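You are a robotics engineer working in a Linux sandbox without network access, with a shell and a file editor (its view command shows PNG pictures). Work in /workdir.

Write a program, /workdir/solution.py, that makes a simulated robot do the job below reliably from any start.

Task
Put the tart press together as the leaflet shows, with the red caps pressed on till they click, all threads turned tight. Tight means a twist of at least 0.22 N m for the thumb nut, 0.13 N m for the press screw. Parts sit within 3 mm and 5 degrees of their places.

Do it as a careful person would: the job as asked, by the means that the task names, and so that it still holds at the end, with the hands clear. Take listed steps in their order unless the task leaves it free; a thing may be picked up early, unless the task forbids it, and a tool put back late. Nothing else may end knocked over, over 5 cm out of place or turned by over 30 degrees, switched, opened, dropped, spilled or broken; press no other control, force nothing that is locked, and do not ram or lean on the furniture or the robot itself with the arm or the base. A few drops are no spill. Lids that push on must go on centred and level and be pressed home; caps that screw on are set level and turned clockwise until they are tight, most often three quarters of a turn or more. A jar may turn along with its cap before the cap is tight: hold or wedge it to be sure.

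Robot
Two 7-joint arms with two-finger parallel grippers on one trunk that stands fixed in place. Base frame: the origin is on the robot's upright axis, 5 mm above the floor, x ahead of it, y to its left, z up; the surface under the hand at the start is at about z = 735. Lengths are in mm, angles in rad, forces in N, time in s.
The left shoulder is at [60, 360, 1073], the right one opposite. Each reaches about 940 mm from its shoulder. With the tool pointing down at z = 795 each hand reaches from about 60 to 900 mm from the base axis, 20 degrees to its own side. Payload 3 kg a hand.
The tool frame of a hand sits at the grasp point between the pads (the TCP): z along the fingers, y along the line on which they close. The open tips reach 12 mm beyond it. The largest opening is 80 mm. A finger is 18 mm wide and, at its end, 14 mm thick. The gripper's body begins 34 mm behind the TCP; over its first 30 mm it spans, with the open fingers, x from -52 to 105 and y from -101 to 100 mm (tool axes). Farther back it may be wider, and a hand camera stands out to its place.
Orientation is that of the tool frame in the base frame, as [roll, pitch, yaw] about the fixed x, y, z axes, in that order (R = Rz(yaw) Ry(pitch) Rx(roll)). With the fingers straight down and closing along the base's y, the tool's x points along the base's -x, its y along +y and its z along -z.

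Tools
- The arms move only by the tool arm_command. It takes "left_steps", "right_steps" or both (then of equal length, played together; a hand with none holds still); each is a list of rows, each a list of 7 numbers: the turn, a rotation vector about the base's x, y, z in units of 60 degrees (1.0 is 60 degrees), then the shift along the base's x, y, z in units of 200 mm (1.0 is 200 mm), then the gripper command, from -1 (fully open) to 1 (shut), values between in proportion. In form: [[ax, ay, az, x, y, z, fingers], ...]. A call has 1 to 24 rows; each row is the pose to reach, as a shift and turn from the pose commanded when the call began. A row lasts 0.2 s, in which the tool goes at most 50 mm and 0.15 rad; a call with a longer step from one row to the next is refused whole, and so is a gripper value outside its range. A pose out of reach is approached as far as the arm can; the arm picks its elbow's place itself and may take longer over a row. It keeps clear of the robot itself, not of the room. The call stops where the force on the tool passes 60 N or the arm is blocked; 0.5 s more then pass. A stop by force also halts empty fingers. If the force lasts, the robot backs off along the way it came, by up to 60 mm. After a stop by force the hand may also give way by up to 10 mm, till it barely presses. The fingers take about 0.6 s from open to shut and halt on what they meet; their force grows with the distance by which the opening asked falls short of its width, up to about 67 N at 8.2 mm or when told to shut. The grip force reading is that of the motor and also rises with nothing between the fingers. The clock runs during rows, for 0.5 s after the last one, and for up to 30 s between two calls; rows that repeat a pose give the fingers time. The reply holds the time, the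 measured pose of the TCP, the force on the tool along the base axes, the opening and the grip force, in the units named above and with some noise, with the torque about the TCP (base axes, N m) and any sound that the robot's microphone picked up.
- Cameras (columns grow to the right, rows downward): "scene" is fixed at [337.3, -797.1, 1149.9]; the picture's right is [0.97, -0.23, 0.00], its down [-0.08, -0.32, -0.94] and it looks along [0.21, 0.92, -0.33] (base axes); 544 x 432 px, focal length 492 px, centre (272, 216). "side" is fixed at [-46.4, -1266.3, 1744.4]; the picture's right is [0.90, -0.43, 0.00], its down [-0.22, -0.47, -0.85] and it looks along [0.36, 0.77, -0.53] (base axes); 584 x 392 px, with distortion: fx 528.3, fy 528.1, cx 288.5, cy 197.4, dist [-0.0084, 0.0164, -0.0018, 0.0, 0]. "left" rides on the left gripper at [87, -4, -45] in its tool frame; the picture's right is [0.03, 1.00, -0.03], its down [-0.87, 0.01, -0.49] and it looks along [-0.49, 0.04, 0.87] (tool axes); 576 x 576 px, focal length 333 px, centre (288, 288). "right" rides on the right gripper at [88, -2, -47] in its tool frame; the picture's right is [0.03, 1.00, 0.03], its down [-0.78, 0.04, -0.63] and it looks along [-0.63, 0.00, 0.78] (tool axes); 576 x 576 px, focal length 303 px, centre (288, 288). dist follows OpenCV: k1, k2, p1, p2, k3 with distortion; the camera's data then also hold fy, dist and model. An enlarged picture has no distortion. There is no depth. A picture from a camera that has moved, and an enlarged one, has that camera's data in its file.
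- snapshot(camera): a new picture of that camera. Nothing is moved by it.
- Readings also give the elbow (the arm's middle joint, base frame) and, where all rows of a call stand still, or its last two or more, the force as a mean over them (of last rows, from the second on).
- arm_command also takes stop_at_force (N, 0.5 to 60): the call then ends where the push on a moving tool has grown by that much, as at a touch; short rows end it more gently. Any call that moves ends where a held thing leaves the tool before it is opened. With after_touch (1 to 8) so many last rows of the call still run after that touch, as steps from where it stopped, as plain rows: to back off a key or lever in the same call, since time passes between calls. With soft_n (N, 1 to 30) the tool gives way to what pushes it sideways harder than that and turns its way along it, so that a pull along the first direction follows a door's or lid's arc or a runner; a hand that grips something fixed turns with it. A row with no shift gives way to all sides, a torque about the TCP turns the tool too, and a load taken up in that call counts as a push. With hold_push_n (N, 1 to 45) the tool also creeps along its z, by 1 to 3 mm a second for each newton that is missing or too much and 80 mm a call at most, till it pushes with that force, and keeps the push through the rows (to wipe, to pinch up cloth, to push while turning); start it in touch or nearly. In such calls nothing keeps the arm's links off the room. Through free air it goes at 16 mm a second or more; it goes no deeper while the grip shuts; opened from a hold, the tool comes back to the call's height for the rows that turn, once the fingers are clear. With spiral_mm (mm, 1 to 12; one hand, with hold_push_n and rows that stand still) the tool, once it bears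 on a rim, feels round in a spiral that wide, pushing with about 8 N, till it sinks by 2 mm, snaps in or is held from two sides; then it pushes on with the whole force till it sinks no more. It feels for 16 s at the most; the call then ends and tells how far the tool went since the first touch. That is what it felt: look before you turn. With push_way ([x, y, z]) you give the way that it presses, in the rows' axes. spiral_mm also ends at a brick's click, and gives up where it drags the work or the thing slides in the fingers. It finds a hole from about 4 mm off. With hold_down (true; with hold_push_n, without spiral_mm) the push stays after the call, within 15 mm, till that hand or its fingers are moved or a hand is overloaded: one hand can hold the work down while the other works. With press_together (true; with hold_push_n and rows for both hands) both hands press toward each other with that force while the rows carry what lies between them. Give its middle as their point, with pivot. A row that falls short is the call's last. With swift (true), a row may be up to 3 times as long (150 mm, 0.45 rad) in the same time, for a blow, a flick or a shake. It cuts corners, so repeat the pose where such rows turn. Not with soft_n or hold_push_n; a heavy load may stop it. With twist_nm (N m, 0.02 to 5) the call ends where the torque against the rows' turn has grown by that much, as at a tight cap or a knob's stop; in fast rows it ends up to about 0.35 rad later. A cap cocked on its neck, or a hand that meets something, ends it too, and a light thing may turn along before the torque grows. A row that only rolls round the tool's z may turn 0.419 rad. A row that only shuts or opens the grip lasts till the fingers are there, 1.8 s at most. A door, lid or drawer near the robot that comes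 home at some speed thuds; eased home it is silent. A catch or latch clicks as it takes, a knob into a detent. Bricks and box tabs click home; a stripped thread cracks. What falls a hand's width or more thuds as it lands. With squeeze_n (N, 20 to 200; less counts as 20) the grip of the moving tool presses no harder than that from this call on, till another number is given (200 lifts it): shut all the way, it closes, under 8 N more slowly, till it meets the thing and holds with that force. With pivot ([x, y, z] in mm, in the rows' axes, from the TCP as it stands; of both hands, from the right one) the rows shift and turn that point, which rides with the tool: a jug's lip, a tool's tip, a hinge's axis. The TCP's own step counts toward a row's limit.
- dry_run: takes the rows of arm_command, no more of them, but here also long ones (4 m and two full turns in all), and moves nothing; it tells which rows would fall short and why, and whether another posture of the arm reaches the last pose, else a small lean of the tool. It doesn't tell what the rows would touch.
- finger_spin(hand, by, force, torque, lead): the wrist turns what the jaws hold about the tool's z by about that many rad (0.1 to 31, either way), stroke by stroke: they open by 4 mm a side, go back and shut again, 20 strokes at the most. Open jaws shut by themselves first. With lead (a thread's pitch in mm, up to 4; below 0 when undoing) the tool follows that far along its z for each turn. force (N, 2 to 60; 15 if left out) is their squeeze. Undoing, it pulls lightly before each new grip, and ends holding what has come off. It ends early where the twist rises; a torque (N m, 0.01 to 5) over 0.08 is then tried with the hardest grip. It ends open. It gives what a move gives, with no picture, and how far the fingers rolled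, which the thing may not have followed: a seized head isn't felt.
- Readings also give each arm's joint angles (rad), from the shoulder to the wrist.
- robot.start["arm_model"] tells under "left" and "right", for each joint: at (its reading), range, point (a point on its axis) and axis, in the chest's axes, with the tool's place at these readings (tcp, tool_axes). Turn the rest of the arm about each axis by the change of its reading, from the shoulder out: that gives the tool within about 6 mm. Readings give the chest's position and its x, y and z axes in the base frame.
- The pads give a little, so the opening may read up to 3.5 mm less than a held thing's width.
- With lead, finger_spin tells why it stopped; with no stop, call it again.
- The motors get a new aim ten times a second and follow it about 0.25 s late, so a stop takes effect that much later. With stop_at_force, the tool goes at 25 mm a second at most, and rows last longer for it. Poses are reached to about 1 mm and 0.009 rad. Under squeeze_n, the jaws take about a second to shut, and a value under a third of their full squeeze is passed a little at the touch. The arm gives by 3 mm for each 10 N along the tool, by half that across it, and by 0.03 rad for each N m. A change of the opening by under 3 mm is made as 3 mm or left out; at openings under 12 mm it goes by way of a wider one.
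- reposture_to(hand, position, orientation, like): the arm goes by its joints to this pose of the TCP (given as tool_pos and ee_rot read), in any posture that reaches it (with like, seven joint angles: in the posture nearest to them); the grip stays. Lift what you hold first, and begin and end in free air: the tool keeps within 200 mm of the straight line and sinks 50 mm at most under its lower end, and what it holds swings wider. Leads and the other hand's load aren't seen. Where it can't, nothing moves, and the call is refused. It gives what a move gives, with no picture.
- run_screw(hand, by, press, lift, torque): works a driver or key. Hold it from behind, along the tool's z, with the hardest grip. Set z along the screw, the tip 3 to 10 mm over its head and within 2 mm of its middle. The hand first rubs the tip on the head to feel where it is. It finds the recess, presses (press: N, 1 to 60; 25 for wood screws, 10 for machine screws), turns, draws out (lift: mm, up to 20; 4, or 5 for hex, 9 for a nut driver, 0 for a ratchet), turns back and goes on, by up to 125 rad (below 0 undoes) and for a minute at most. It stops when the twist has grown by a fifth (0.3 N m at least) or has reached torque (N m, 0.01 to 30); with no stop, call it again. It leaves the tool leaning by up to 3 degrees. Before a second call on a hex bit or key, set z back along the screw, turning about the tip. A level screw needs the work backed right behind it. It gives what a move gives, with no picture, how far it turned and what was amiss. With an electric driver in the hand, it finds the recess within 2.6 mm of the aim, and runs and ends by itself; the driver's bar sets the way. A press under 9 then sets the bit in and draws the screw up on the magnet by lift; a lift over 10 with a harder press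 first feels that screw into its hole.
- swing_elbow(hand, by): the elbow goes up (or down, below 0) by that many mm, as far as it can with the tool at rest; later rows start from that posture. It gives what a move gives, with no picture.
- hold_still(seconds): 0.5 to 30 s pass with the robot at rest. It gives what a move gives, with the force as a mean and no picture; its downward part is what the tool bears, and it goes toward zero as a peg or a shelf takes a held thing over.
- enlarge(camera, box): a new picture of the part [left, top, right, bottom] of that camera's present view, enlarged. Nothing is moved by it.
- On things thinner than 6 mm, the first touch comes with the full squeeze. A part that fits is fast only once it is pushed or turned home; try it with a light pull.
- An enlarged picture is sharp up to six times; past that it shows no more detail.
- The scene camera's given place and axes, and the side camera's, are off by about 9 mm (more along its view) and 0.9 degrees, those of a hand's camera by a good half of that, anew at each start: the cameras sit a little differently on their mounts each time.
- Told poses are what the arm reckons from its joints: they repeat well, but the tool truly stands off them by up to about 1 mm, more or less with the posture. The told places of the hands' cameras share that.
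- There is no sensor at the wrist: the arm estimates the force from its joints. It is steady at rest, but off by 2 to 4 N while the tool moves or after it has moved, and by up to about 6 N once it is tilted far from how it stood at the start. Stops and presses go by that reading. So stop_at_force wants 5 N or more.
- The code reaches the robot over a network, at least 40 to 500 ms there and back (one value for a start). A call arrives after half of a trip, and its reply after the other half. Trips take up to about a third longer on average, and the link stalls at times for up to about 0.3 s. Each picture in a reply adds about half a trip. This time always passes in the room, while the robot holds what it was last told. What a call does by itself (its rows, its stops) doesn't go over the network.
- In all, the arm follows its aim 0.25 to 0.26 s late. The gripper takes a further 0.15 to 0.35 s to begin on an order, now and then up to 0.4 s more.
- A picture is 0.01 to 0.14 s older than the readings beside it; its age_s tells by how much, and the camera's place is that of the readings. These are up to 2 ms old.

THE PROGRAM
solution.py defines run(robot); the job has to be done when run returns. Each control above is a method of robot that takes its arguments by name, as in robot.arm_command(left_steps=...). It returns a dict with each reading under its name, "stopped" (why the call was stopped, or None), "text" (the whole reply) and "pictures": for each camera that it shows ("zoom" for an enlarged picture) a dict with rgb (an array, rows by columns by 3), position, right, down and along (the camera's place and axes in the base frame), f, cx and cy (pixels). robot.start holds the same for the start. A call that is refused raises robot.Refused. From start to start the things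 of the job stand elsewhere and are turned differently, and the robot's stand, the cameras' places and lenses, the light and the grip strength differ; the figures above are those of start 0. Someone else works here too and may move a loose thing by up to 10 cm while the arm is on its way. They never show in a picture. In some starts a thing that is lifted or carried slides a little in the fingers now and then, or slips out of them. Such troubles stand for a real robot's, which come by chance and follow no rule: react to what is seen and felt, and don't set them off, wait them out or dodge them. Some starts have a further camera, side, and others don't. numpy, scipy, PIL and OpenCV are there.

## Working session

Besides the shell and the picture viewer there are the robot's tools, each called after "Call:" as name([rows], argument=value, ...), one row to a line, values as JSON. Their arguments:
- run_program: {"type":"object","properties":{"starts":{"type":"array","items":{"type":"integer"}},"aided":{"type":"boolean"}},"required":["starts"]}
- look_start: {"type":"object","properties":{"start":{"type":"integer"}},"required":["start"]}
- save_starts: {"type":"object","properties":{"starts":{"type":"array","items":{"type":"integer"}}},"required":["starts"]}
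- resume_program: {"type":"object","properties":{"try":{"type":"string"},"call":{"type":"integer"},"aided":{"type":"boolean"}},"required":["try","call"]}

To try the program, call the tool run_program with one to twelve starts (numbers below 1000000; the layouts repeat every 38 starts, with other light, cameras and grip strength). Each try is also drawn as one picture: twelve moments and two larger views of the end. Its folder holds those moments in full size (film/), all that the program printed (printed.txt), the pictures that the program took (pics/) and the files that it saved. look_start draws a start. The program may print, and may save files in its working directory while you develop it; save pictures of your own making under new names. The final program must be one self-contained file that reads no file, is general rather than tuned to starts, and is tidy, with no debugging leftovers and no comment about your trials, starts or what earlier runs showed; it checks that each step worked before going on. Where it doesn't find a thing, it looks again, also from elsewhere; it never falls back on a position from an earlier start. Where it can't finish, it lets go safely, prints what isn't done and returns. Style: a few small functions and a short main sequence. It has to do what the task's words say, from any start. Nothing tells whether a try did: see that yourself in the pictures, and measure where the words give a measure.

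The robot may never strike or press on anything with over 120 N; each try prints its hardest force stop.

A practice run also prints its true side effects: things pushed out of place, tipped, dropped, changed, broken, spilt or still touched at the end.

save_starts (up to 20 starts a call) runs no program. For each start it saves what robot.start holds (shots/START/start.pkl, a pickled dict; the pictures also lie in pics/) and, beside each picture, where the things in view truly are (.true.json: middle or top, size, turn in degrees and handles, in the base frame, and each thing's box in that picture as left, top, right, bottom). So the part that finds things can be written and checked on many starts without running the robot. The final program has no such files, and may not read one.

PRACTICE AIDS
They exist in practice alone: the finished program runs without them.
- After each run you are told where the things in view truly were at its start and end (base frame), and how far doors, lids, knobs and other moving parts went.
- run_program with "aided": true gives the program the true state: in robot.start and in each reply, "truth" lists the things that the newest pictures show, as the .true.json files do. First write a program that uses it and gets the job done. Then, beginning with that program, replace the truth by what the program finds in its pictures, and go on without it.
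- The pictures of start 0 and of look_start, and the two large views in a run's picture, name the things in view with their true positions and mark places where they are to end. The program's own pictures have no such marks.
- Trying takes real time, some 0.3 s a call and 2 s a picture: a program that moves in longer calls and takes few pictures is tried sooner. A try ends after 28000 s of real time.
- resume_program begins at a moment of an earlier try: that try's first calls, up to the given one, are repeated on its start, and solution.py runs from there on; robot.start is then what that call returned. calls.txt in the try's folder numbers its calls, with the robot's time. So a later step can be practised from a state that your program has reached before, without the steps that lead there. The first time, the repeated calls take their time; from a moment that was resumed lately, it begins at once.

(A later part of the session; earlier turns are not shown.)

```bash
cd /workdir && cat dev/src/a_geom.py dev/src/b_parts.py dev/src/c_vision.py dev/src/d_search.py
```

```text
"""Put the tart press together.

The hand cameras are calibrated on the finger pads and the press base, and every part is found by
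fitting its edge model. Each part is looked at again before it is gripped, measured in the
fingers, set in by touch and checked in its seat. Lengths are in mm, poses are 4 x 4 matrices.
"""
from collections import Counter
from contextlib import suppress
from copy import copy
from dataclasses import dataclass
from itertools import product
from types import SimpleNamespace

import cv2
import numpy as np
from numpy.linalg import inv, norm
from scipy import ndimage
from scipy.spatial import ConvexHull, cKDTree
from scipy.spatial.distance import cdist
from scipy.spatial.transform import Rotation


class Trouble(Exception):
    """A step did not work."""


class Slip(Trouble):
    """A part has left the fingers."""


class Refusal(Trouble):
    """The robot would not make a move."""


# ---------------------------------------------------------------- geometry

def frame(at=(0, 0, 0), turn=(0, 0, 0)):
    pose = np.eye(4)
    pose[:3, 3] = at
    pose[:3, :3] = cv2.Rodrigues(np.array(turn, float))[0]
    return pose


def rise(z):
    return frame((0, 0, z))


def yawed(angle):
    return frame(turn=(0, 0, angle))


def pitched(angle):
    return frame(turn=(0, angle, 0))


def apply(pose, points):
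    return points @ pose[:3, :3].T + pose[:3, 3]


def turn_of(pose):
    return Rotation.from_matrix(pose[:3, :3]).as_rotvec()


def unit(vectors):
    return vectors / np.maximum(norm(vectors, axis=-1, keepdims=True), 1e-9)


def spread(low, high, step):
    return np.linspace(low, high, int(np.ceil(norm(np.subtract(high, low)) / step)) + 1)


def grid(*axes):
    return np.stack(np.meshgrid(*axes, indexing="ij"), -1)


def level_shifts(reach, step):
    return grid(spread(-reach, reach, step), spread(-reach, reach, step), [0]).reshape(-1, 3)


def circle(x, radius, z, count):
    """Points on a level circle, and their tangents."""
    angle = np.arange(count) * 2 * np.pi / count
    cos, sin = np.cos(angle), np.sin(angle)
    return np.c_[x + radius * cos, radius * sin, z + 0 * cos], np.c_[-sin, cos, 0 * cos]


def line(start, end, step=2):
    """Points on a straight edge, and their tangents."""
    points = spread(start, end, step)[1:-1]
    return points, np.tile(unit(np.subtract(end, start)), (len(points), 1))


class Shape:
    """Turned bodies and boxes, less turned holes. A turned form is (x, [(radius, z), ...])."""
    rolls = (0,)        # turns about its upright axis that are worth a try in a fit

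    def __init__(self, turned=(), holes=(), boxes=(), scale=1.0):
        self.turned = [(x * scale, np.array(form) * scale) for x, form in turned]
        self.holes = [(x * scale, np.array(form) * scale) for x, form in holes]
        self.boxes = [np.array(box) * scale for box in boxes]
        self.creases = [circle(x, radius, z, int(20 + 2 * radius))
                        for x, form in self.turned + self.holes for radius, z in form]
        for box in self.boxes:
            corners = grid(*box.T).reshape(-1, 3)
            self.creases += [line(a, b, norm(b - a) ** 0.5 / 5) for a, b in product(corners, repeat=2)
                             if (a != b).sum() == 1 and (a <= b).all()]
        skin = [circle(x, radius, z, int(6 + 2 * radius))[0] for x, form in self.turned
                for a, b in zip(form, [*form[1:], (0, form[-1, 1])]) for radius, z in spread(a, b, 5)]
        skin += [grid(*(spread(a, b, 6) for a, b in box.T)).reshape(-1, 3) for box in self.boxes]
        self.cloud = np.vstack(skin)
        self.height = self.cloud[:, 2].max()
        self.radius = self.cloud[:, 1].max()

    def scaled(self, scale):
        return type(self)(self.turned, self.holes, self.boxes, scale)

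    def contains(self, points):
        def depth(x, form):
            radius = np.interp(points[..., 2], form[:, 1], form[:, 0], -1, -1)
            return radius - np.hypot(points[..., 0] - x, points[..., 1])

        inside = np.zeros(points.shape[:-1], bool)
        for body in self.turned:
            inside |= depth(*body) > 0.1
        for low, high in self.boxes:
            inside |= ((points > low) & (points < high)).all(-1)
        for hole in self.holes:
            inside &= depth(*hole) < -0.1
        return inside

    def hides(self, points, eye):
        """Which of the points this shape hides from the eye."""
        steps = np.geomspace(0.4, 150, 40)[:, None]
        return self.contains(points[:, None] + unit(eye - points)[:, None] * steps).any(1)

    def lines(self, eye):
        """Points and tangents of the creases and outlines."""
        found = list(self.creases)
        for x, form in self.turned:
            away, bearing = np.hypot(eye[0] - x, eye[1]), np.arctan2(eye[1], eye[0] - x)
            for (r0, z0), (r1, z1) in zip(form, form[1:]):
                graze = r0 + (eye[2] - z0) * (r1 - r0) / max(z1 - z0, 1e-6)
                if z1 - z0 > 4 and abs(graze) < away:
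                    for angle in bearing + np.arccos(graze / away) * np.array([-1, 1]):
                        cos, sin = np.cos(angle), np.sin(angle)
                        found.append(line((x + r0 * cos, r0 * sin, z0), (x + r1 * cos, r1 * sin, z1)))
        return [np.vstack(column) for column in zip(*found)]


class Bar(Shape):
    rolls = (0, -0.03, 0.03)


class Screw(Shape):
    """A turned shape with a knob of six lobes."""
    rolls = np.arange(4) * np.pi / 12

    @staticmethod
    def lobed(points, power=1):
        wide = np.hypot(points[..., 0], points[..., 1]) > 12
        swell = (1 - 0.155 * wide * np.sin(3 * np.arctan2(points[..., 1], points[..., 0])) ** 2) ** power
        return points * np.stack([swell, swell, swell ** 0], -1)

    def contains(self, points):
        return super().contains(self.lobed(points, -1))

    def lines(self, eye):
        points, tangents = super().lines(eye)
        return self.lobed(points), unit(self.lobed(points + 0.01 * tangents) - self.lobed(points))


def pair(x, form):
    return [(-x, form), (x, form)]


def hand_boxes(opening):
    """The room that the hand takes up, in its tool frame: six finger pieces, then the body."""
    half = opening / 2
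    finger = [((-9, half, -6), (9, half + 15, 12)), ((-10, half + 6, -15), (10, half + 21, -5)),
              ((-11, half + 10, -35), (11, half + 27, -14))]
    other = [((a[0], -b[1], a[2]), (b[0], -a[1], b[2])) for a, b in finger]
    body = [((-23, -104, -50), (23, 104, -34)), ((-32, -105, -125), (32, 105, -50)),
            ((-53, -19, -85), (-20, 19, -45)), ((76, -24, -90), (120, 24, -44)),
            ((30, -12, -105), (80, 12, -68)), ((-70, -70, -260), (70, 70, -112))]
    return np.array(finger + other + body, float)


HAND_CORNERS = np.vstack([grid(*box.T).reshape(-1, 3) for box in hand_boxes(0)[6:]])

# ---------------------------------------------------------------- the parts, at scale 1

POST_X, RING_X, POST_TOP, PLATE = 105, 48, 122, 20
SLAB = ((-125, -17, 0), (125, 17, 12))
SHAPES = {
    "base": Shape(pair(RING_X, [(34, 0), (34, 7)])
                  + pair(POST_X, [(5.9, 0), (5.9, 101.6), (4, 101.6), (4, 120.3), (3, POST_TOP)]),
                  pair(RING_X, [(28.8, 0), (28.8, 3.8), (30, 7)]), [((-144.3, -49.5, -PLATE), (144.3, 49.5, 0))]),
    "die": Shape([(0, [(27.9, 0), (27.9, 19)])], [(0, [(17.3, 6.2), (22.7, 19)])]),
    "tin": Shape([(0, [(17.1, 0), (23.8, 18)])], [(0, [(16.7, 2.8), (23, 18)])]),
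    "plunger": Shape([(0, [(15.3, 0), (22.5, 20), (11, 20), (11, 36), (4.95, 36), (4.95, 56.7), (3, 59.2)])]),
    "sleeve": Shape([(0, [(12.95, 0), (12.95, 44.6)])], [(0, [(6.5, 0), (6.5, 44.6)])]),
    "ram bar": Bar([], pair(POST_X, [(9.8, 0), (9.8, 11), (10.8, 12)])
                   + pair(RING_X, [(5.5, 0), (5.5, 11), (6.5, 12)])
                   + [(0, [(7.4, 0), (7.4, 11), (8.4, 12)])], [SLAB]),
    "bush": Shape([(0, [(8.9, 0), (8.9, 11.2), (13.4, 11.2), (13.4, 20.8)])], [(0, [(6.5, 0), (6.5, 20.8)])]),
    "cap": Shape([(0, [(10.95, 0), (10.95, 15), (8, 18)])], [(0, [(5.7, 0), (5, 11)])]),
    "pad": Shape([(0, [(7, 0), (7, 8), (11.95, 8), (11.95, 17), (11, 18)])]),
    "bridge": Bar([(0, [(13.9, 12), (13.9, 15.5)])],
                  pair(POST_X, [(4.5, 0), (4.5, 11), (5.5, 12)]) + [(0, [(7, 0), (7, 14.5), (8.3, 15.5)])], [SLAB]),
    "nut": Shape([(0, [(8.2, 0), (8.2, 5.5), (15.3, 5.5), (15.3, 16)])], [(0, [(4.4, 0), (4.4, 16)])]),
    "screw": Screw([(0, [(3.3, 0), (6.1, 2), (6.1, 56), (24.5, 61.2), (24.5, 73.7), (11.7, 76)])]),
}


@dataclass
class Kind:
    colour: str
    rim: float          # height of its clearest level edge
    seats: tuple        # x of its seats on the base
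    level: float        # height of its seats over the plate
    entry: float        # height over the plate at which it can first touch
    play: float         # how far off it may be, and still find its way in
    tips: float         # height of the fingertips on the part
    width: float        # its width there
    proud: float = 0    # how far it stands over its seat till it is pressed or turned home
    lead: float = 0     # of its thread
    tight: float = 0    # N m
    squeeze: float = 40
    lean: float = 0     # of the hand on it


RINGS, POSTS = (-RING_X, RING_X), (-POST_X, POST_X)
KINDS = {               # in the leaflet's order
    "die": Kind("grey", 19, RINGS, 0, 7, 2, 9, 56),
    "tin": Kind("dark", 18, RINGS, 6.2, 12, 2, 13.5, 48, squeeze=20),
    "plunger": Kind("grey", 20, RINGS, 10, 15, 2, 23, 22),
    "sleeve": Kind("black", 44.6, POSTS, 0, POST_TOP, 0.7, 32, 26),
    "ram bar": Kind("grey", 12, (0,), 45, POST_TOP, 2, 2, 34, squeeze=200, lean=0.35),
    "bush": Kind("brass", 20.8, POSTS, 46, POST_TOP, 0.7, 11, 27, proud=7),
    "cap": Kind("red", 15, RINGS, 57.5, 68, 1.2, 4, 22, proud=2, squeeze=200),
    "pad": Kind("blue", 17, (0,), 49, 57, 1, 9.5, 24, proud=1),
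    "bridge": Kind("green", 12, (0,), 101, POST_TOP, 1, 2, 34, squeeze=200),
    "nut": Kind("dark", 16, POSTS, 113, POST_TOP, 0.8, 4, 31, proud=8, lead=1.25, tight=0.22),
    "screw": Kind("black", 73.7, (0,), 69.3, 119, 2, 59, 48, proud=41, lead=10, tight=0.13, squeeze=30, lean=-0.55),
}


@dataclass(eq=False)
class Thing:
    name: str
    shape: Shape
    pose: np.ndarray
    score: float = 0.0

    @property
    def at(self):
        return self.pose[:3, 3]

    @property
    def cloud(self):
        return apply(self.pose, self.shape.cloud)

    @property
    def middle(self):
        return self.cloud.mean(0)

    def put(self, pose):
        return Thing(self.name, self.shape, pose)


def clouds(things):
    return np.vstack([np.zeros(3), *(thing.cloud for thing in things)])


# ---------------------------------------------------------------- fitting edge models to pictures

def sample(image, pixels):
    return cv2.remap(image, pixels.astype("f4"), None, cv2.INTER_LINEAR)


class View:
    """A picture from a hand camera, with the state of that hand."""

    def __init__(self, picture, arm):
        self.arm, self.hand, self.opening = arm, arm.pose, arm.opening
        axes = np.c_[picture["right"], picture["down"], picture["along"]]
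        self.told = frame(picture["position"], turn_of(axes))
        self.f, self.centre = picture["f"], np.array([picture["cx"], picture["cy"]]) - 0.5
        self.image = cv2.GaussianBlur(np.log(picture["rgb"].astype("f4") + 20), (0, 0), 0.7)
        self.striking = np.tanh(norm(self.image - np.log(cv2.medianBlur(picture["rgb"], 91) + np.float32(20)), axis=2) ** 2 * 3)
        self.open = np.pad(np.ones(np.subtract(self.image.shape[:2], 6), "u1"), 3)

    @property
    def camera(self):
        return self.told @ self.arm.mount

    def pixels(self, points):
        """Pixels of points that are given in the camera's frame."""
        return points[..., :2] / np.maximum(points[..., 2:], 1) * self.f + self.centre

    def project(self, points):
        return self.pixels(apply(inv(self.camera), points))

    def pixel_size(self, points):
        return np.median(apply(inv(self.camera), points)[:, 2]) / self.f

    def mask_hand(self):
        for box in hand_boxes(self.opening)[:7]:
            corners = self.project(apply(self.hand, grid(*box.T).reshape(-1, 3)))
            cv2.fillConvexPoly(self.open, cv2.convexHull(corners.astype("i4")), 0)
        self.open = cv2.erode(self.open, np.ones((5, 5), "u1"))
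        return self

    def compare(self, earlier):
        """Let only that be striking which has changed since an earlier image from this place."""
        image, window = self.image - np.median(self.image - earlier, (0, 1)), np.ones((5, 5))
        change = norm(image - image.clip(cv2.erode(earlier, window), cv2.dilate(earlier, window)), axis=2)
        self.striking = np.tanh(cv2.morphologyEx(change, cv2.MORPH_CLOSE, window) ** 2 * 12) * (0.4 + 0.6 * self.striking)

    def clear_of(self, things):
        """A mask of the pixels that show neither the hand nor these things."""
        pixels = self.project(clouds(things))
        clear = self.open.copy()
        clear[tuple(np.rint(pixels[self.shows(pixels), ::-1]).astype(int).T)] = 0
        return cv2.erode(clear, np.ones((5, 5), "u1"))

    def shows(self, pixels):
        return sample(self.open, pixels[None])[0] > 0

    def outline(self, shape, pose, others=()):
        """The shape's edge points that are in sight, with their pixels and normals."""
        eye = self.camera[:3, 3]
        points, tangents = shape.lines(apply(inv(pose), eye))
        pixels = self.project(apply(pose, points))
        normals = unit(self.project(apply(pose, points + 0.1 * tangents)) - pixels)[:, ::-1] * (1, -1)
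        seen = self.shows(pixels)
        for other in [Thing("", shape, pose), *others]:
            back = inv(other.pose)
            seen[seen] = ~other.shape.hides(apply(back @ pose, points[seen]), apply(back, eye))
        return points[seen], pixels[seen], normals[seen]

    def edge_offsets(self, pixels, normals, reach):
        """How far along each normal the clearest near edge lies, in pixels; nan for none."""
        steps = np.arange(-np.ceil(reach) - 1, np.ceil(reach) + 1.1, 0.5)
        colours = sample(self.image, pixels[:, None] + normals[:, None] * steps[:, None])
        slope = norm(colours[:, 2:] - colours[:, :-2], axis=2)
        steps, before, here, after = steps[2:-2], slope[:, :-2], slope[:, 1:-1], slope[:, 2:]
        peaks = (here >= before) & (here > after) & (here > 0.035)
        merit = peaks * np.sqrt(here) * np.exp(-(steps / reach) ** 2)
        offsets = steps + 0.25 * (before - after) / np.minimum(before - 2 * here + after, -1e-6)
        best = np.arange(len(pixels)), merit.argmax(1)
        return np.where(merit[best] > 0, offsets[best], np.nan)

    def agreement(self, pixels, across):
        """Near 1 where the picture changes along these steps and not at right angles to them."""
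        def change(step):
            return cv2.transform((sample(self.image, pixels + step) - sample(self.image, pixels - step)) ** 2, np.ones((1, 3)))

        wanted, unwanted = change(across), change(across[:, ::-1] * (1, -1))
        return (wanted - unwanted) / (wanted + unwanted + 0.03) * sample(self.open, pixels)


def fit(sightings, guess, reaches, doubt, others=()):
    """Tune numbers till the model's edges lie on those of the pictures.

    sightings(numbers) lists (view, shape, pose); edges are sought within each reach (mm) in turn.
    doubt is how far each number may be off; others are things that may hide edges.
    """
    def misses(numbers, matches):
        out = [(numbers - guess) / doubt]
        for (view, _, pose), (points, pixels, normals, weight) in zip(sightings(numbers), matches):
            out.append(((view.project(apply(pose, points)) - pixels) * normals).sum(1) * weight)
        return np.concatenate(out)

    numbers = guess = np.array(guess, float)
    for reach in reaches:
        matches = []
        for view, shape, pose in sightings(numbers):
            points, pixels, normals = view.outline(shape, pose, others)
            offsets, size = np.zeros(0), 1
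            if len(points):
                size = view.pixel_size(apply(pose, points))
                offsets = view.edge_offsets(pixels, normals, max(reach / size, 1.5))
            good = np.isfinite(offsets)
            matches.append((points[good], (pixels + normals * offsets[:, None])[good], normals[good], min(size, 0.4)))
        miss = misses(numbers, matches)
        slopes = np.array([misses(numbers + step, matches) - miss for step in np.eye(len(guess)) * 1e-4]).T / 1e-4
        change = np.zeros(len(guess))
        for _ in range(12):
            weight = 1 / (1 + (4 * (miss + slopes @ change) / reach) ** 2)
            weight[:len(guess)] = 1
            change = -np.linalg.solve(slopes.T * weight @ slopes, slopes.T * weight @ miss)
        numbers = numbers + change
    return numbers


def best_shift(thing, views, shifts, blur=1.0, others=(), fill=0):
    """The thing, moved by that one of the shifts which lays it on the most edges, and scored.

    fill is the weight for covering pixels that are unlike their surroundings.
    """
    merit, count = np.zeros(len(shifts)), 0
    for view in views:
        points, _, normals = view.outline(thing.shape, thing.pose, others)
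        if len(points):
            points = apply(thing.pose, points)
            across = normals * max(blur / view.pixel_size(points), 1)
            merit += view.agreement(view.project(points + shifts[:, None]), across).sum(1)
            merit += fill * len(points) * sample(view.striking, view.project(thing.cloud[::5] + shifts[:, None])).mean(1)
            count += len(points)
    return Thing(thing.name, thing.shape, frame(shifts[merit.argmax()]) @ thing.pose, merit.max() / max(count, 30))


def refine(thing, views, doubt, reaches=(3, 2, 1, 0.6), others=(), axes=np.eye(4)):
    """The thing as the views show it, scored; doubt is how far it may shift and turn in those axes."""
    middle = frame(thing.middle, turn_of(axes))

    def moved(numbers):
        return middle @ frame(numbers[:3], numbers[3:]) @ inv(middle) @ thing.pose

    numbers = fit(lambda numbers: [(view, thing.shape, moved(numbers)) for view in views],
                  np.zeros(6), reaches, np.maximum(doubt, 1e-6), others)
    return best_shift(thing.put(moved(numbers)), views, np.zeros((1, 3)), 0.7, others)


# ---------------------------------------------------------------- finding things

class EdgeMap:
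    """The level edges on which several views agree, as seen from above at 1 mm a cell."""

    def __init__(self, views, level, low, high):
        self.views, self.level, self.low = views, level, np.array(low, float)
        self.size = tuple(np.subtract(high, low).astype(int))
        self.layers = []
        cells = self.cells(0, 100).astype("f4")
        for view in views:
            eye, pixels = view.camera[:3, 3], view.project(cells)
            coarse = np.maximum(norm(cells - eye.astype("f4"), axis=2) / view.f, 1).astype("f4")
            image = sample(view.image, pixels)
            dx, dy = (cv2.Sobel(image, -1, *order, scale=1 / 8) for order in ((0, 1), (1, 0)))
            xx, yy, xy = (cv2.transform(a * b, np.ones((1, 3))) for a, b in ((dx, dx), (dy, dy), (dx, dy)))
            weight = sample(view.open, pixels) / coarse ** 2
            gain = weight / (cv2.dilate(xx + yy, np.ones((3, 3))) + (0.1 / coarse) ** 2)
            self.layers.append((eye, np.dstack([(xx - yy) * gain, 2 * xy * gain, weight]).astype("f2")))

    def cells(self, height, margin=0):
        return grid(*(np.arange(-margin, n + margin) + a for a, n in zip(self.low, self.size)), [self.level + height])[:, :, 0]

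    def at(self, height):
        """Edges at that height over the level: cosine and sine of twice the normal's angle."""
        total = 0
        for eye, layer in self.layers:
            zoom = (eye[2] - self.level) / (eye[2] - self.level - height)
            row, column = (eye[:2] - self.low) * (1 - zoom) + 100
            total = total + cv2.warpAffine(layer.astype("f4"), np.array([[zoom, 0, column], [0, zoom, row]]), self.size[::-1],
                                           flags=cv2.INTER_LINEAR | cv2.WARP_INVERSE_MAP)
        return total[..., :2] / (total[..., 2:] + 0.1)

    def matches(self, shape, rim, foot, count, turns=(0,), step=1):
        """The poses, with the shape's origin at height foot, whose creases at its rim fit best."""
        field = cv2.GaussianBlur(self.at(foot + rim), (0, 0), 0.6 * step)[::step, ::step]
        points, tangents = (np.vstack(column) for column in zip(*shape.creases))
        on_rim = abs(points[:, 2] - rim) < 0.3
        points, tangents = points[on_rim] / step, tangents[on_rim]
        half = int(norm(points[:, :2], axis=1).max()) + 2
        best, best_turn = np.zeros((2, *field.shape[:2]), "f4")
        for turn in turns:
            kernel = np.zeros((2 * half + 1, 2 * half + 1, 2), "f4")
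            twice = 2 * (np.arctan2(tangents[:, 1], tangents[:, 0]) + turn)
            cells = np.rint(apply(yawed(turn), points)[:, :2] + half).astype(int)
            np.add.at(kernel, tuple(cells.T), -np.c_[np.cos(twice), np.sin(twice)] / len(points))
            merit = sum(cv2.filter2D(field[..., k], -1, kernel[..., k], borderType=0) for k in (0, 1))
            best_turn[merit > best] = turn
            best = np.maximum(best, merit)
        peaks = np.argwhere((best == ndimage.maximum_filter(best, 9)) & (best > 0.08))
        peaks = sorted(map(tuple, peaks), key=lambda cell: -best[cell])[:count]
        return [(frame((*(self.low + np.multiply(cell, step)), self.level + foot), (0, 0, best_turn[cell])), best[cell])
                for cell in peaks]
```

```bash
cd /workdir && cat dev/src/f_find.py dev/src/g_arm.py dev/src/h_calib.py
```

```text
WORK_AREA = (280, -620), (990, 640)
COLOURS = {"grey": (5.1, -0.05, -0.1), "dark": (4.05, -0.05, 0), "black": (3.55, -0.05, -0.05), "brass": (4.6, 0.2, 0.9),
           "red": (4.4, 1.1, 0.1), "blue": (4.6, -0.85, -0.6), "green": (4.45, -0.9, 0.05), "wood": (4.5, 0.3, 0.4)}
TABLE_LIGHT = 4.9
TO_HUES = np.array([[1 / 3, 1 / 3, 1 / 3], [1, -1, 0], [0, 1, -1]]).T     # from the logarithms of red, green, blue


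def best(things):
    return max(things, key=lambda thing: thing.score)


def nearest_views(views, points, count=3):
    showing = [view for view in views if view.shows(view.project(points)).mean() > 0.7]
    return sorted(showing, key=lambda view: norm(view.camera[:3, 3] - points.mean(0)))[:count]


def hues_of(points, views, percent=50):
    return np.median([np.percentile(sample(view.image, view.project(points[None]))[0], percent, 0) for view in views], 0) @ TO_HUES


def colour_miss(thing, views, colour):
    return max(norm(hues_of(thing.cloud * 0.85 + thing.middle * 0.15, views) - COLOURS[colour]) - 0.4, 0)


def bare_die(part, views, others):
    """Whether what seems to be a tin is the hollow of a die, which has the same edges but is not dark."""
    tops = [apply(die.pose, circle(0, 0.93 * die.shape.radius, die.shape.height, 40)[0])
            for die in others if (part.name, die.name) == ("tin", "die") and norm(die.middle - part.middle) < 15]
    if tops: note('   bare', [hues_of(top, views, 75)[0] - hues_of(part.cloud, views)[0] for top in tops])  # dev
    return any(hues_of(top, views, 75)[0] - hues_of(part.cloud, views)[0] < 0.65 for top in tops)


def judged(thing, views, colour, doubt, reaches=(3, 2, 1)):
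    """The thing refined on its nearest views; its edges and colour add to its score."""
    views = nearest_views(views, thing.cloud)
    if not views:
        return thing
    seen = best(refine(thing.put(thing.pose @ yawed(roll)), views, doubt, reaches) for roll in thing.shape.rolls)
    seen.score += thing.score - 0.5 * colour_miss(seen, views, colour)
    return seen


def find_standing(edges, name, shape, rim, colour, count, foot=0):
    """A thing that stands on the table, or lies about level on something at the height foot."""
    turns, step = (np.arange(0, np.pi, 0.035), 2) if shape.boxes else ((0,), 1)
    doubt = (3, 3, foot / 2, foot / 100, foot / 100, 0.05 * bool(shape.boxes))
    for pose, merit in edges.matches(shape, rim, foot, count, turns, step):
        yield judged(Thing(name, shape, pose, merit), edges.views, colour, doubt)


def resting_poses(shape):
    """The ways in which a turned part can stand or lie, with its middle over the origin."""
    form, middle = shape.turned[0][1], (0, shape.cloud[:, 2].mean())
    hull = ConvexHull(np.vstack([form, form * (-1, 1)]))
    for (a, b), (x, z, offset) in zip(hull.points[hull.simplices], hull.equations):
        if (a - middle) @ (b - a) < 0 < (b - middle) @ (b - a) and x > -1e-6 and norm(b - a) > 7:
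            pose = rise(-offset) @ pitched(np.arctan2(x, -z))
            yield frame((-apply(pose, shape.cloud)[:, 0].mean(), 0, 0)) @ pose


def all_round(pose):
    """The pose of a turned part, turned about the upright in as many steps as its tilt calls for."""
    return [yawed(turn) @ pose for turn in np.linspace(0, 2 * np.pi, 1 + int(24 * norm(pose[:2, 2])), False)]


def coloured_spots(edges, colour, floor, height, known, taken, count):
    """The places of the floor that look most like the colour at that height over it, where no known thing is in the way."""
    cells, miss, seen = floor + (0, 0, height), 0.5, 0.2
    for view in edges.views:
        pixels = view.project(cells)
        shown, hues = sample(view.clear_of(known), pixels), sample(view.image, pixels) @ TO_HUES
        if shown.any():
            hues[..., 0] += TABLE_LIGHT - np.median(hues[shown > 0, 0])
            miss += shown * (norm(hues - COLOURS[colour], axis=2) - sample(view.striking, pixels))
            seen += shown
    miss = ndimage.gaussian_filter(miss / seen, 1.2)
    miss[taken(cells)] = np.inf
    spots = np.argwhere(miss == ndimage.minimum_filter(miss, 15))
    return [floor[spot] for spot in sorted(map(tuple, spots), key=lambda spot: miss[spot])[:count]]


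def find_resting(edges, name, shape, floor, known, taken, count):
    """A turned part in any of its resting poses, sought at the unexplained spots of its colour."""
    colour, shifts = KINDS[name].colour, level_shifts(24, 3)
    for spot in coloured_spots(edges, colour, floor, 0.9 * min(shape.radius, shape.height), known, taken, count):
        views = nearest_views(edges.views, spot[None])
        for rest in resting_poses(shape):
            things = [best_shift(Thing(name, shape, frame(spot) @ pose), views, shifts, 2.5, fill=1) for pose in all_round(rest)]
            for thing in sorted(things, key=lambda thing: 0.3 * taken(thing.cloud).mean() - thing.score)[:2]:
                yield judged(thing, views, colour, (3, 3, 0.1, 0.002, 0.002, 0.3), (4, 3, 2, 1))


def likely_poses(guess, floor):
    """Lists of poses near the guess: one for each way of resting on the floor, and one for being propped up."""
    if guess.shape.boxes:
        return ([[frame(floor, (0, 0, turn_of(guess.pose)[2] + turn)) for turn in spread(-0.3, 0.3, 0.025)]],
                [guess.pose @ frame(turn=(roll, tilt, 0)) for roll, tilt in product((-0.3, 0, 0.3), spread(-0.15, 0.15, 0.04))])
    centred = frame(-guess.shape.cloud.mean(0))
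    return ([frame(floor) @ all_round(rest) for rest in resting_poses(guess.shape)],
            [frame(guess.middle) @ pose for tilt in spread(0, np.pi, 0.35) for pose in all_round(pitched(tilt) @ centred)])


def closer_fit(guess, views, floor, others):
    """The part as close views show it. It is taken to rest on the floor, unless propped up it fits much better."""
    def fitted(poses, shifts, doubt):
        things = [best_shift(guess.put(pose), views, shifts, 2, others, 0.5) for pose in poses]
        return [refine(thing.put(thing.pose @ yawed(roll)), views, doubt, others=others)
                for thing in sorted(things, key=lambda thing: -thing.score)[:3] for roll in thing.shape.rolls]

    def evidence(thing):
        count = sum(len(view.outline(thing.shape, thing.pose, others)[0]) for view in views)
        return (thing.score - 0.3) * count * (0.75 + 0.25 * (thing in resting) + 0.03 * thing.pose[2, 2])

    rests, props = likely_poses(guess, floor)
    shifts = grid(spread(-15, 15, 3), spread(-15, 15, 3), spread(-8, 16, 4)).reshape(-1, 3)
    resting = [thing for poses in rests for thing in fitted(poses, level_shifts(24, 2), (3, 3, 0.5, 0, 0, 0.2))]
    return max(resting + fitted(props, shifts, (3, 3, 3, 0.2, 0.2, 0.2)), key=evidence)


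def find_block(edges, scale, taken):
    shapes = [Shape(boxes=[((-32, -wide, 0), (32, wide, high))], scale=scale) for wide, high in ((32, 40), (20, 64))]
    return pick_out([block for shape in shapes for block in find_standing(edges, "block", shape, shape.height, "wood", 20)
                     if block.at[0] > 380 and not taken(block.at) and block.score > 0.3], ["block"])


def find_dishes(edges, taken, height=22):
    """The dishes and other wide, low things, each as a cloud of points that covers it."""
    cells, rims = edges.cells(height), norm(edges.at(height - 2), axis=2) > 0.45
    rims[rims] = ~taken(cells[rims])
    labels, count = ndimage.label(ndimage.maximum_filter(rims, 9))
    for label in range(1, count + 1):
        rim = np.argwhere(rims & (labels == label))
        if len(rim) > 150 and np.linalg.eigvalsh(np.cov(rim.T))[0] > 120 and rim[:, 0].mean() > 100:
            cover = cv2.fillConvexPoly(np.zeros(rims.shape, "u1"), cv2.convexHull(rim[:, ::-1].astype("i4")), 1)
            cloud = np.vstack([cells[tuple(rim[::3].T)], cells[::5, ::5][cover[::5, ::5] > 0]])
            yield Thing("dish", SimpleNamespace(cloud=cloud), np.eye(4))


def find_leaflet(edges, scale):
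    foot, card = (Shape(boxes=[((0, -212, low), (0.5, 212, high))], scale=scale) for low, high in ((-5, 0), (0, 307)))
    found = []
    for pose, merit in edges.matches(foot, 0, 2, 25, np.arange(-0.3, 0.3, 0.015), 2):
        pose = pose @ pitched(0.553)
        views = nearest_views(edges.views, apply(pose, card.cloud), 4)
        found.append(best_shift(Thing("leaflet", card, pose), views, spread(-60, 60, 2)[:, None] * pose[:3, 1], 3))
        found[-1].score += merit
    return best(found)


def find_wall(views, table):
    """The pose of the table's left edge, where the wall rises; y points into the wall."""
    edges = EdgeMap(views, table, (330, 400), (930, 850))
    return edges.matches(Shape(boxes=[((-280, 0, -5), (280, 0.5, 0))]), 0, 0, 1, np.arange(-0.2, 0.2, 0.01), 2)[0][0]


def overlap(one, other):
    """The share of one thing's top view that lies in the other's."""
    return np.mean(cKDTree(other.cloud[:, :2]).query(one.cloud[:, :2])[0] < 4)


def pick_out(found, names):
    """The best of the things found, bars first: one for each name, no two in one place."""
    names, chosen = list(names), []
    for thing in sorted(found, key=lambda thing: (not thing.shape.boxes, -thing.score)):
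        if thing.name in names and all(max(overlap(thing, other), overlap(other, thing)) < 0.4 for other in chosen):
            names.remove(thing.name)
            chosen.append(thing)
    return chosen


# ---------------------------------------------------------------- the arms

DOWN = pitched(np.pi)       # the tool pointing down, its camera toward -x


def downward(at, yaw=0.0):
    return frame(at, (0, 0, yaw)) @ DOWN


class Linkage:
    """An arm's kinematics, for many postures at once."""

    def __init__(self, start, side):
        model = start["arm_model"][side]
        self.chest = frame(start["chest position"], turn_of(np.transpose(start["chest axes"])))
        self.tool = frame(model["tcp"], turn_of(np.transpose(model["tool_axes"])))
        self.at, self.range, self.point, self.axis = (np.array(model[key]) for key in ("at", "range", "point", "axis"))
        self.sign = 1 if side == "left" else -1

    def forward(self, joints):
        """The tool's poses, and a point and the axis of each joint."""
        poses, points, axes = np.tile(self.chest, (len(joints), 1, 1)), [], []
        for point, axis, angles in zip(self.point, self.axis, (joints - self.at).T):
            step = np.tile(np.eye(4), (len(joints), 1, 1))
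            step[:, :3, :3] = Rotation.from_rotvec(angles[:, None] * axis).as_matrix()
            step[:, :3, 3] = point - step[:, :3, :3] @ point
            poses = poses @ step
            points.append(poses[:, :3] @ (*point, 1))
            axes.append(poses[:, :3, :3] @ axis)
        return poses @ self.tool, np.stack(points, 1), np.stack(axes, 1)

    def solve(self, poses):
        """Joints for the poses, with the elbow up and a little inward, and their strain: under 1 is workable."""
        poses, rule = np.array(poses), np.array([0, 0.3, 1, 0, 0, 0, 0])
        joints = np.tile([0, 0.3, 0, 2, 0, 0.9, -0.8], (len(poses), 1))
        for _ in range(25):
            now, points, axes = self.forward(joints)
            miss = np.c_[(poses - now)[:, :3, 3] / 300,
                         Rotation.from_matrix((poses @ inv(now))[:, :3, :3]).as_rotvec(), -joints @ rule]
            slopes = np.dstack([np.cross(axes, now[:, None, :3, 3] - points) / 300, axes, np.tile(rule, (len(poses), 1))])
            step = np.linalg.solve(slopes @ slopes.transpose(0, 2, 1) + 1e-3 * np.eye(7), slopes @ miss[..., None])[..., 0]
            joints += np.c_[step[:, :6].clip(-0.3, 0.3), step[:, 6]]
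        middle = self.range.mean(1)
        joints = (joints - middle + np.pi) % (2 * np.pi) - np.pi + middle
        spare = np.minimum(joints - self.range[:, 0], self.range[:, 1] - joints)
        spare[:, 3] = np.minimum(joints[:, 3] - 0.5, 0.1 + 5 * spare[:, 3])
        spare[:, 5] = np.minimum(2 * joints[:, 5] - 0.2, spare[:, 5])       # the wrist locks up when straight
        return joints, np.maximum((0.7 - spare.min(1)) / 0.6, norm(miss, axis=1) / 0.003)

    def balls(self, joints):
        """Middles of balls of 62 mm radius that make up wrist, forearm and elbow."""
        _, points, axes = self.forward(joints)
        wrist, elbow = points[:, 5], points[:, 3]
        return np.stack([wrist + share * (elbow - wrist) + self.sign * side * axes[:, 5]
                         for share in (0, 0.2, 0.4) for side in (-70, 30)]
                        + [elbow + side * axes[:, 3] for side in (-55, 55)], 1)


class Arm:
    def __init__(self, robot, side):
        self.robot, self.side, self.links = robot, side, Linkage(robot.start, side)
        self.sign = self.links.sign
        self.rest = downward((350, 330 * self.sign, 1100))
        self.mount = np.eye(4)      # how the camera stands off its told place
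        self.fingers, self.clicked = -1.0, False
        self.load = None            # the part that it holds, in the hand's frame
        self.read(robot.start)
        self.aim = self.pose

    def read(self, reply):
        def reading(name):
            return np.array(reply[f"{self.side}_{name}"])

        self.pose = frame(reading("tool_pos"), Rotation.from_euler("xyz", reading("ee_rot")).as_rotvec())
        self.force, self.torque = reading("contact_force"), reading("wrist_torque")
        self.opening = float(reading("gripper_width"))
        self.joints = reading("joint angles")  # dev
        self.clicked |= any(sound in str(reply.get("heard")) for sound in ("snap", "click"))

    def call(self, control, **arguments):
        try:
            return getattr(self.robot, control)(**arguments)
        except self.robot.Refused as refusal:
            raise Refusal(f"the robot refused a move: {refusal}") from None

    def arrive(self, reply, aim):
        """Take in a move's reply. Where the move fell short, the robot goes on from the pose it reached."""
        self.read(reply)
        miss = inv(aim) @ self.pose
        strayed = norm(miss[:3, 3]) > 3 + 0.6 * norm(self.force) or norm(turn_of(miss)) > 0.05
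        if (strayed or reply['stopped']) and 'as much as was asked' not in str(reply['stopped']): note('   move', self.side, miss[:3, 3], turn_of(miss) * 1000, self.force)  # dev
        self.aim = self.pose if strayed or reply["stopped"] else aim
        if self.load and (self.opening < 4 or "left the tool" in str(reply["stopped"])):
            name, self.load = self.load.name, None
            raise Slip(f"the {name} slipped out of the fingers")

    def look(self):
        return View(self.robot.snapshot(camera=self.side)["pictures"][self.side], self)

    def move(self, *goals, opening=None, step=45, turn_step=0.13, hold=0, **options):
        """Go straight through these poses and stay for so many rows. Returns the last reply."""
        if opening is not None:
            self.fingers = float(np.clip(1 - opening / 40, -1, 1))
        poses = [self.aim]
        for start, goal in zip([self.aim, *goals], goals):
            shift, turn = (goal - start)[:3, 3], turn_of(inv(start) @ goal)
            shares = np.linspace(0, 1, int(max(norm(shift) / step, norm(turn) / turn_step)) + 2)[1:]
            poses += [frame(shift * share) @ start @ frame(turn=turn * share) for share in shares]
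        poses = poses[1:] + poses[-1:] * hold
        for first in range(0, len(poses), 22):
            rows = [[*(turn_of(pose @ inv(self.aim)) * 3 / np.pi).tolist(),
                     *((pose - self.aim)[:3, 3] / 200).tolist(), self.fingers] for pose in poses[first:first + 22]]
            reply = self.call("arm_command", **{f"{self.side}_steps": rows}, **options)
            self.arrive(reply, poses[first + len(rows) - 1])
            if reply["stopped"]:
                break
        return reply

    def go(self, goal, **options):
        """A straight move through free air."""
        for _ in range(2):
            if self.move(goal, **options)["stopped"]:
                break
            if norm((self.pose - goal)[:3, 3]) < 4:
                return
        raise Trouble(f"the {self.side} hand did not get where it was sent")

    def swing(self, goal):
        """A move by the joints through free air, which ends in the arm's usual posture."""
        angles = Rotation.from_matrix(goal[:3, :3]).as_euler("xyz")
        self.arrive(self.call("reposture_to", hand=self.side, position=goal[:3, 3].tolist(), orientation=angles.tolist(),
                              like=self.links.solve([goal])[0][0].tolist()), goal)
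        if abs(self.joints - self.links.solve([goal])[0][0]).max() > .1: note('  posture', self.joints, self.links.solve([goal]))  # dev
        if norm((self.pose - goal)[:3, 3]) > 8:
            raise Trouble(f"the {self.side} arm did not get where it was sent")

    def feel(self, goal, force=6, step=3):
        """Go slowly toward the goal till the hand meets something. Returns whether it did."""
        start = self.aim
        touched = bool(self.move(goal, step=step, stop_at_force=force)["stopped"])
        if touched:
            way = unit((goal - start)[:3, 3])
            self.aim = frame(way * (way @ (self.pose - goal)[:3, 3])) @ goal
        return touched

    def land(self, goal, force=6, step=3):
        """Feel toward the goal, and once more after a touch, since the force reading can mislead."""
        return self.feel(goal, force, step) and self.feel(goal, force, step)

    def grip(self, squeeze):
        self.move(opening=0, hold=7, squeeze_n=squeeze)

    def open(self, opening):
        self.load = None
        self.move(opening=opening, hold=3)

    def spin(self, angle, lead, torque):
        """Turn what is between the fingers clockwise. Returns how far they rolled, and whether they were stopped."""
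        reply = self.call("finger_spin", hand=self.side, by=angle, lead=min(lead, 4), torque=torque, force=25)
        self.read(reply)
        self.aim = self.pose
        if reply['stopped']: note('  spin stop', str(reply['stopped'])[:90])  # dev
        return reply["fingers rolled"], bool(reply["stopped"])

    def twist(self, torque, width):
        """Grip what is between the fingers and try it slowly clockwise. Returns whether it withstands the torque."""
        self.grip(3000 * torque / width)
        before = self.torque[2]
        stopped = self.move(self.aim @ yawed(0.32), turn_step=0.015, twist_nm=torque)["stopped"]
        return self.opening > width - 6 and (bool(stopped) or self.torque[2] - max(before, 0) > torque)


PADS = Shape(boxes=[((-8.5, y, -5.4), (8.5, y + 9.2, 11.2)) for y in (40, -49.2)])
SURVEY = [(560, 300, 0), (760, 300, 0), (740, 50, 0), (600, 50, -1.57), (560, 50, 0), (360, 50, 0), (360, 320, 0)]


def look_from(arm, poses):
    for pose in poses:
        with suppress(Trouble):
            arm.swing(pose)
        arm.open(80)
        yield arm.look()


def survey(arm, shift=0):
    return list(look_from(arm, [downward((x - abs(shift) / 2, y * arm.sign + shift, 1080), yaw * arm.sign) for x, y, yaw in SURVEY]))


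def calibrate(arm, views):
    """Set the arm's camera mount from its open pads and the base. Returns the base's x, y, z, yaw and scale."""
    def pads(numbers):
        arm.mount = frame(numbers[:3], numbers[3:6])
        return [(bare, PADS, bare.hand)] * 3

    def pads_and_base(numbers):
        pose = frame(numbers[6:9], (0, 0, numbers[9])) @ np.diag([*[numbers[10]] * 3, 1])
        return pads(numbers) + [(view, SHAPES["base"], pose) for view in views]

    bare, camera = copy(views[0]), views[0].told[:3, :3]
    bare.image = np.mean([view.image for view in views], 0)
    shifts = grid(spread(-12, 12, 1.5), spread(-12, 12, 1.5), spread(-24, 24, 2)).reshape(-1, 3)
    seen = best_shift(Thing("pads", PADS, bare.hand), [bare], shifts @ camera.T)
    mount = fit(pads, [*(bare.hand[:3, 3] - seen.at) @ camera, 0, 0, 0], (2, 1.5, 1, 0.6), [10] * 3 + [1e-6] * 3)
    pads(mount)
    edges = EdgeMap([view.mask_hand() for view in views], 740, (380, -350), (850, 450))
    pose, _ = max((match for scale in (0.94, 0.99) for foot in range(0, 37, 6) for match in
                   edges.matches(SHAPES["base"].scaled(scale), 7 * scale, foot, 1, np.arange(0, np.pi, 0.06), 3)),
                  key=lambda match: match[1])
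    doubt = [3] * 3 + [0.005] * 3 + [10] * 3 + [0.1, 0.02]
    numbers = fit(pads_and_base, [*mount, *pose[:3, 3], turn_of(pose)[2], 0.965], (10, 8, 6, 4, 3, 2, 1.5, 1), doubt)
    note('cal', arm.side, numbers[:3], numbers[3:6] * 1000, numbers[6:9], numbers[9:] * 1000)  # dev
    over = [downward(numbers[6:9] + (0, 0, 190), -yaw * arm.sign) for yaw in (0, 1.57, 3.14)]
    views = [view.mask_hand() for view in look_from(arm, over)]
    numbers = fit(pads_and_base, numbers, (2, 1.5, 1, 0.7, 0.5), doubt)
    note('cal', arm.side, numbers[:3], numbers[3:6] * 1000, numbers[6:9], numbers[9:] * 1000)  # dev
    pads(numbers)
    return numbers[6:]
```

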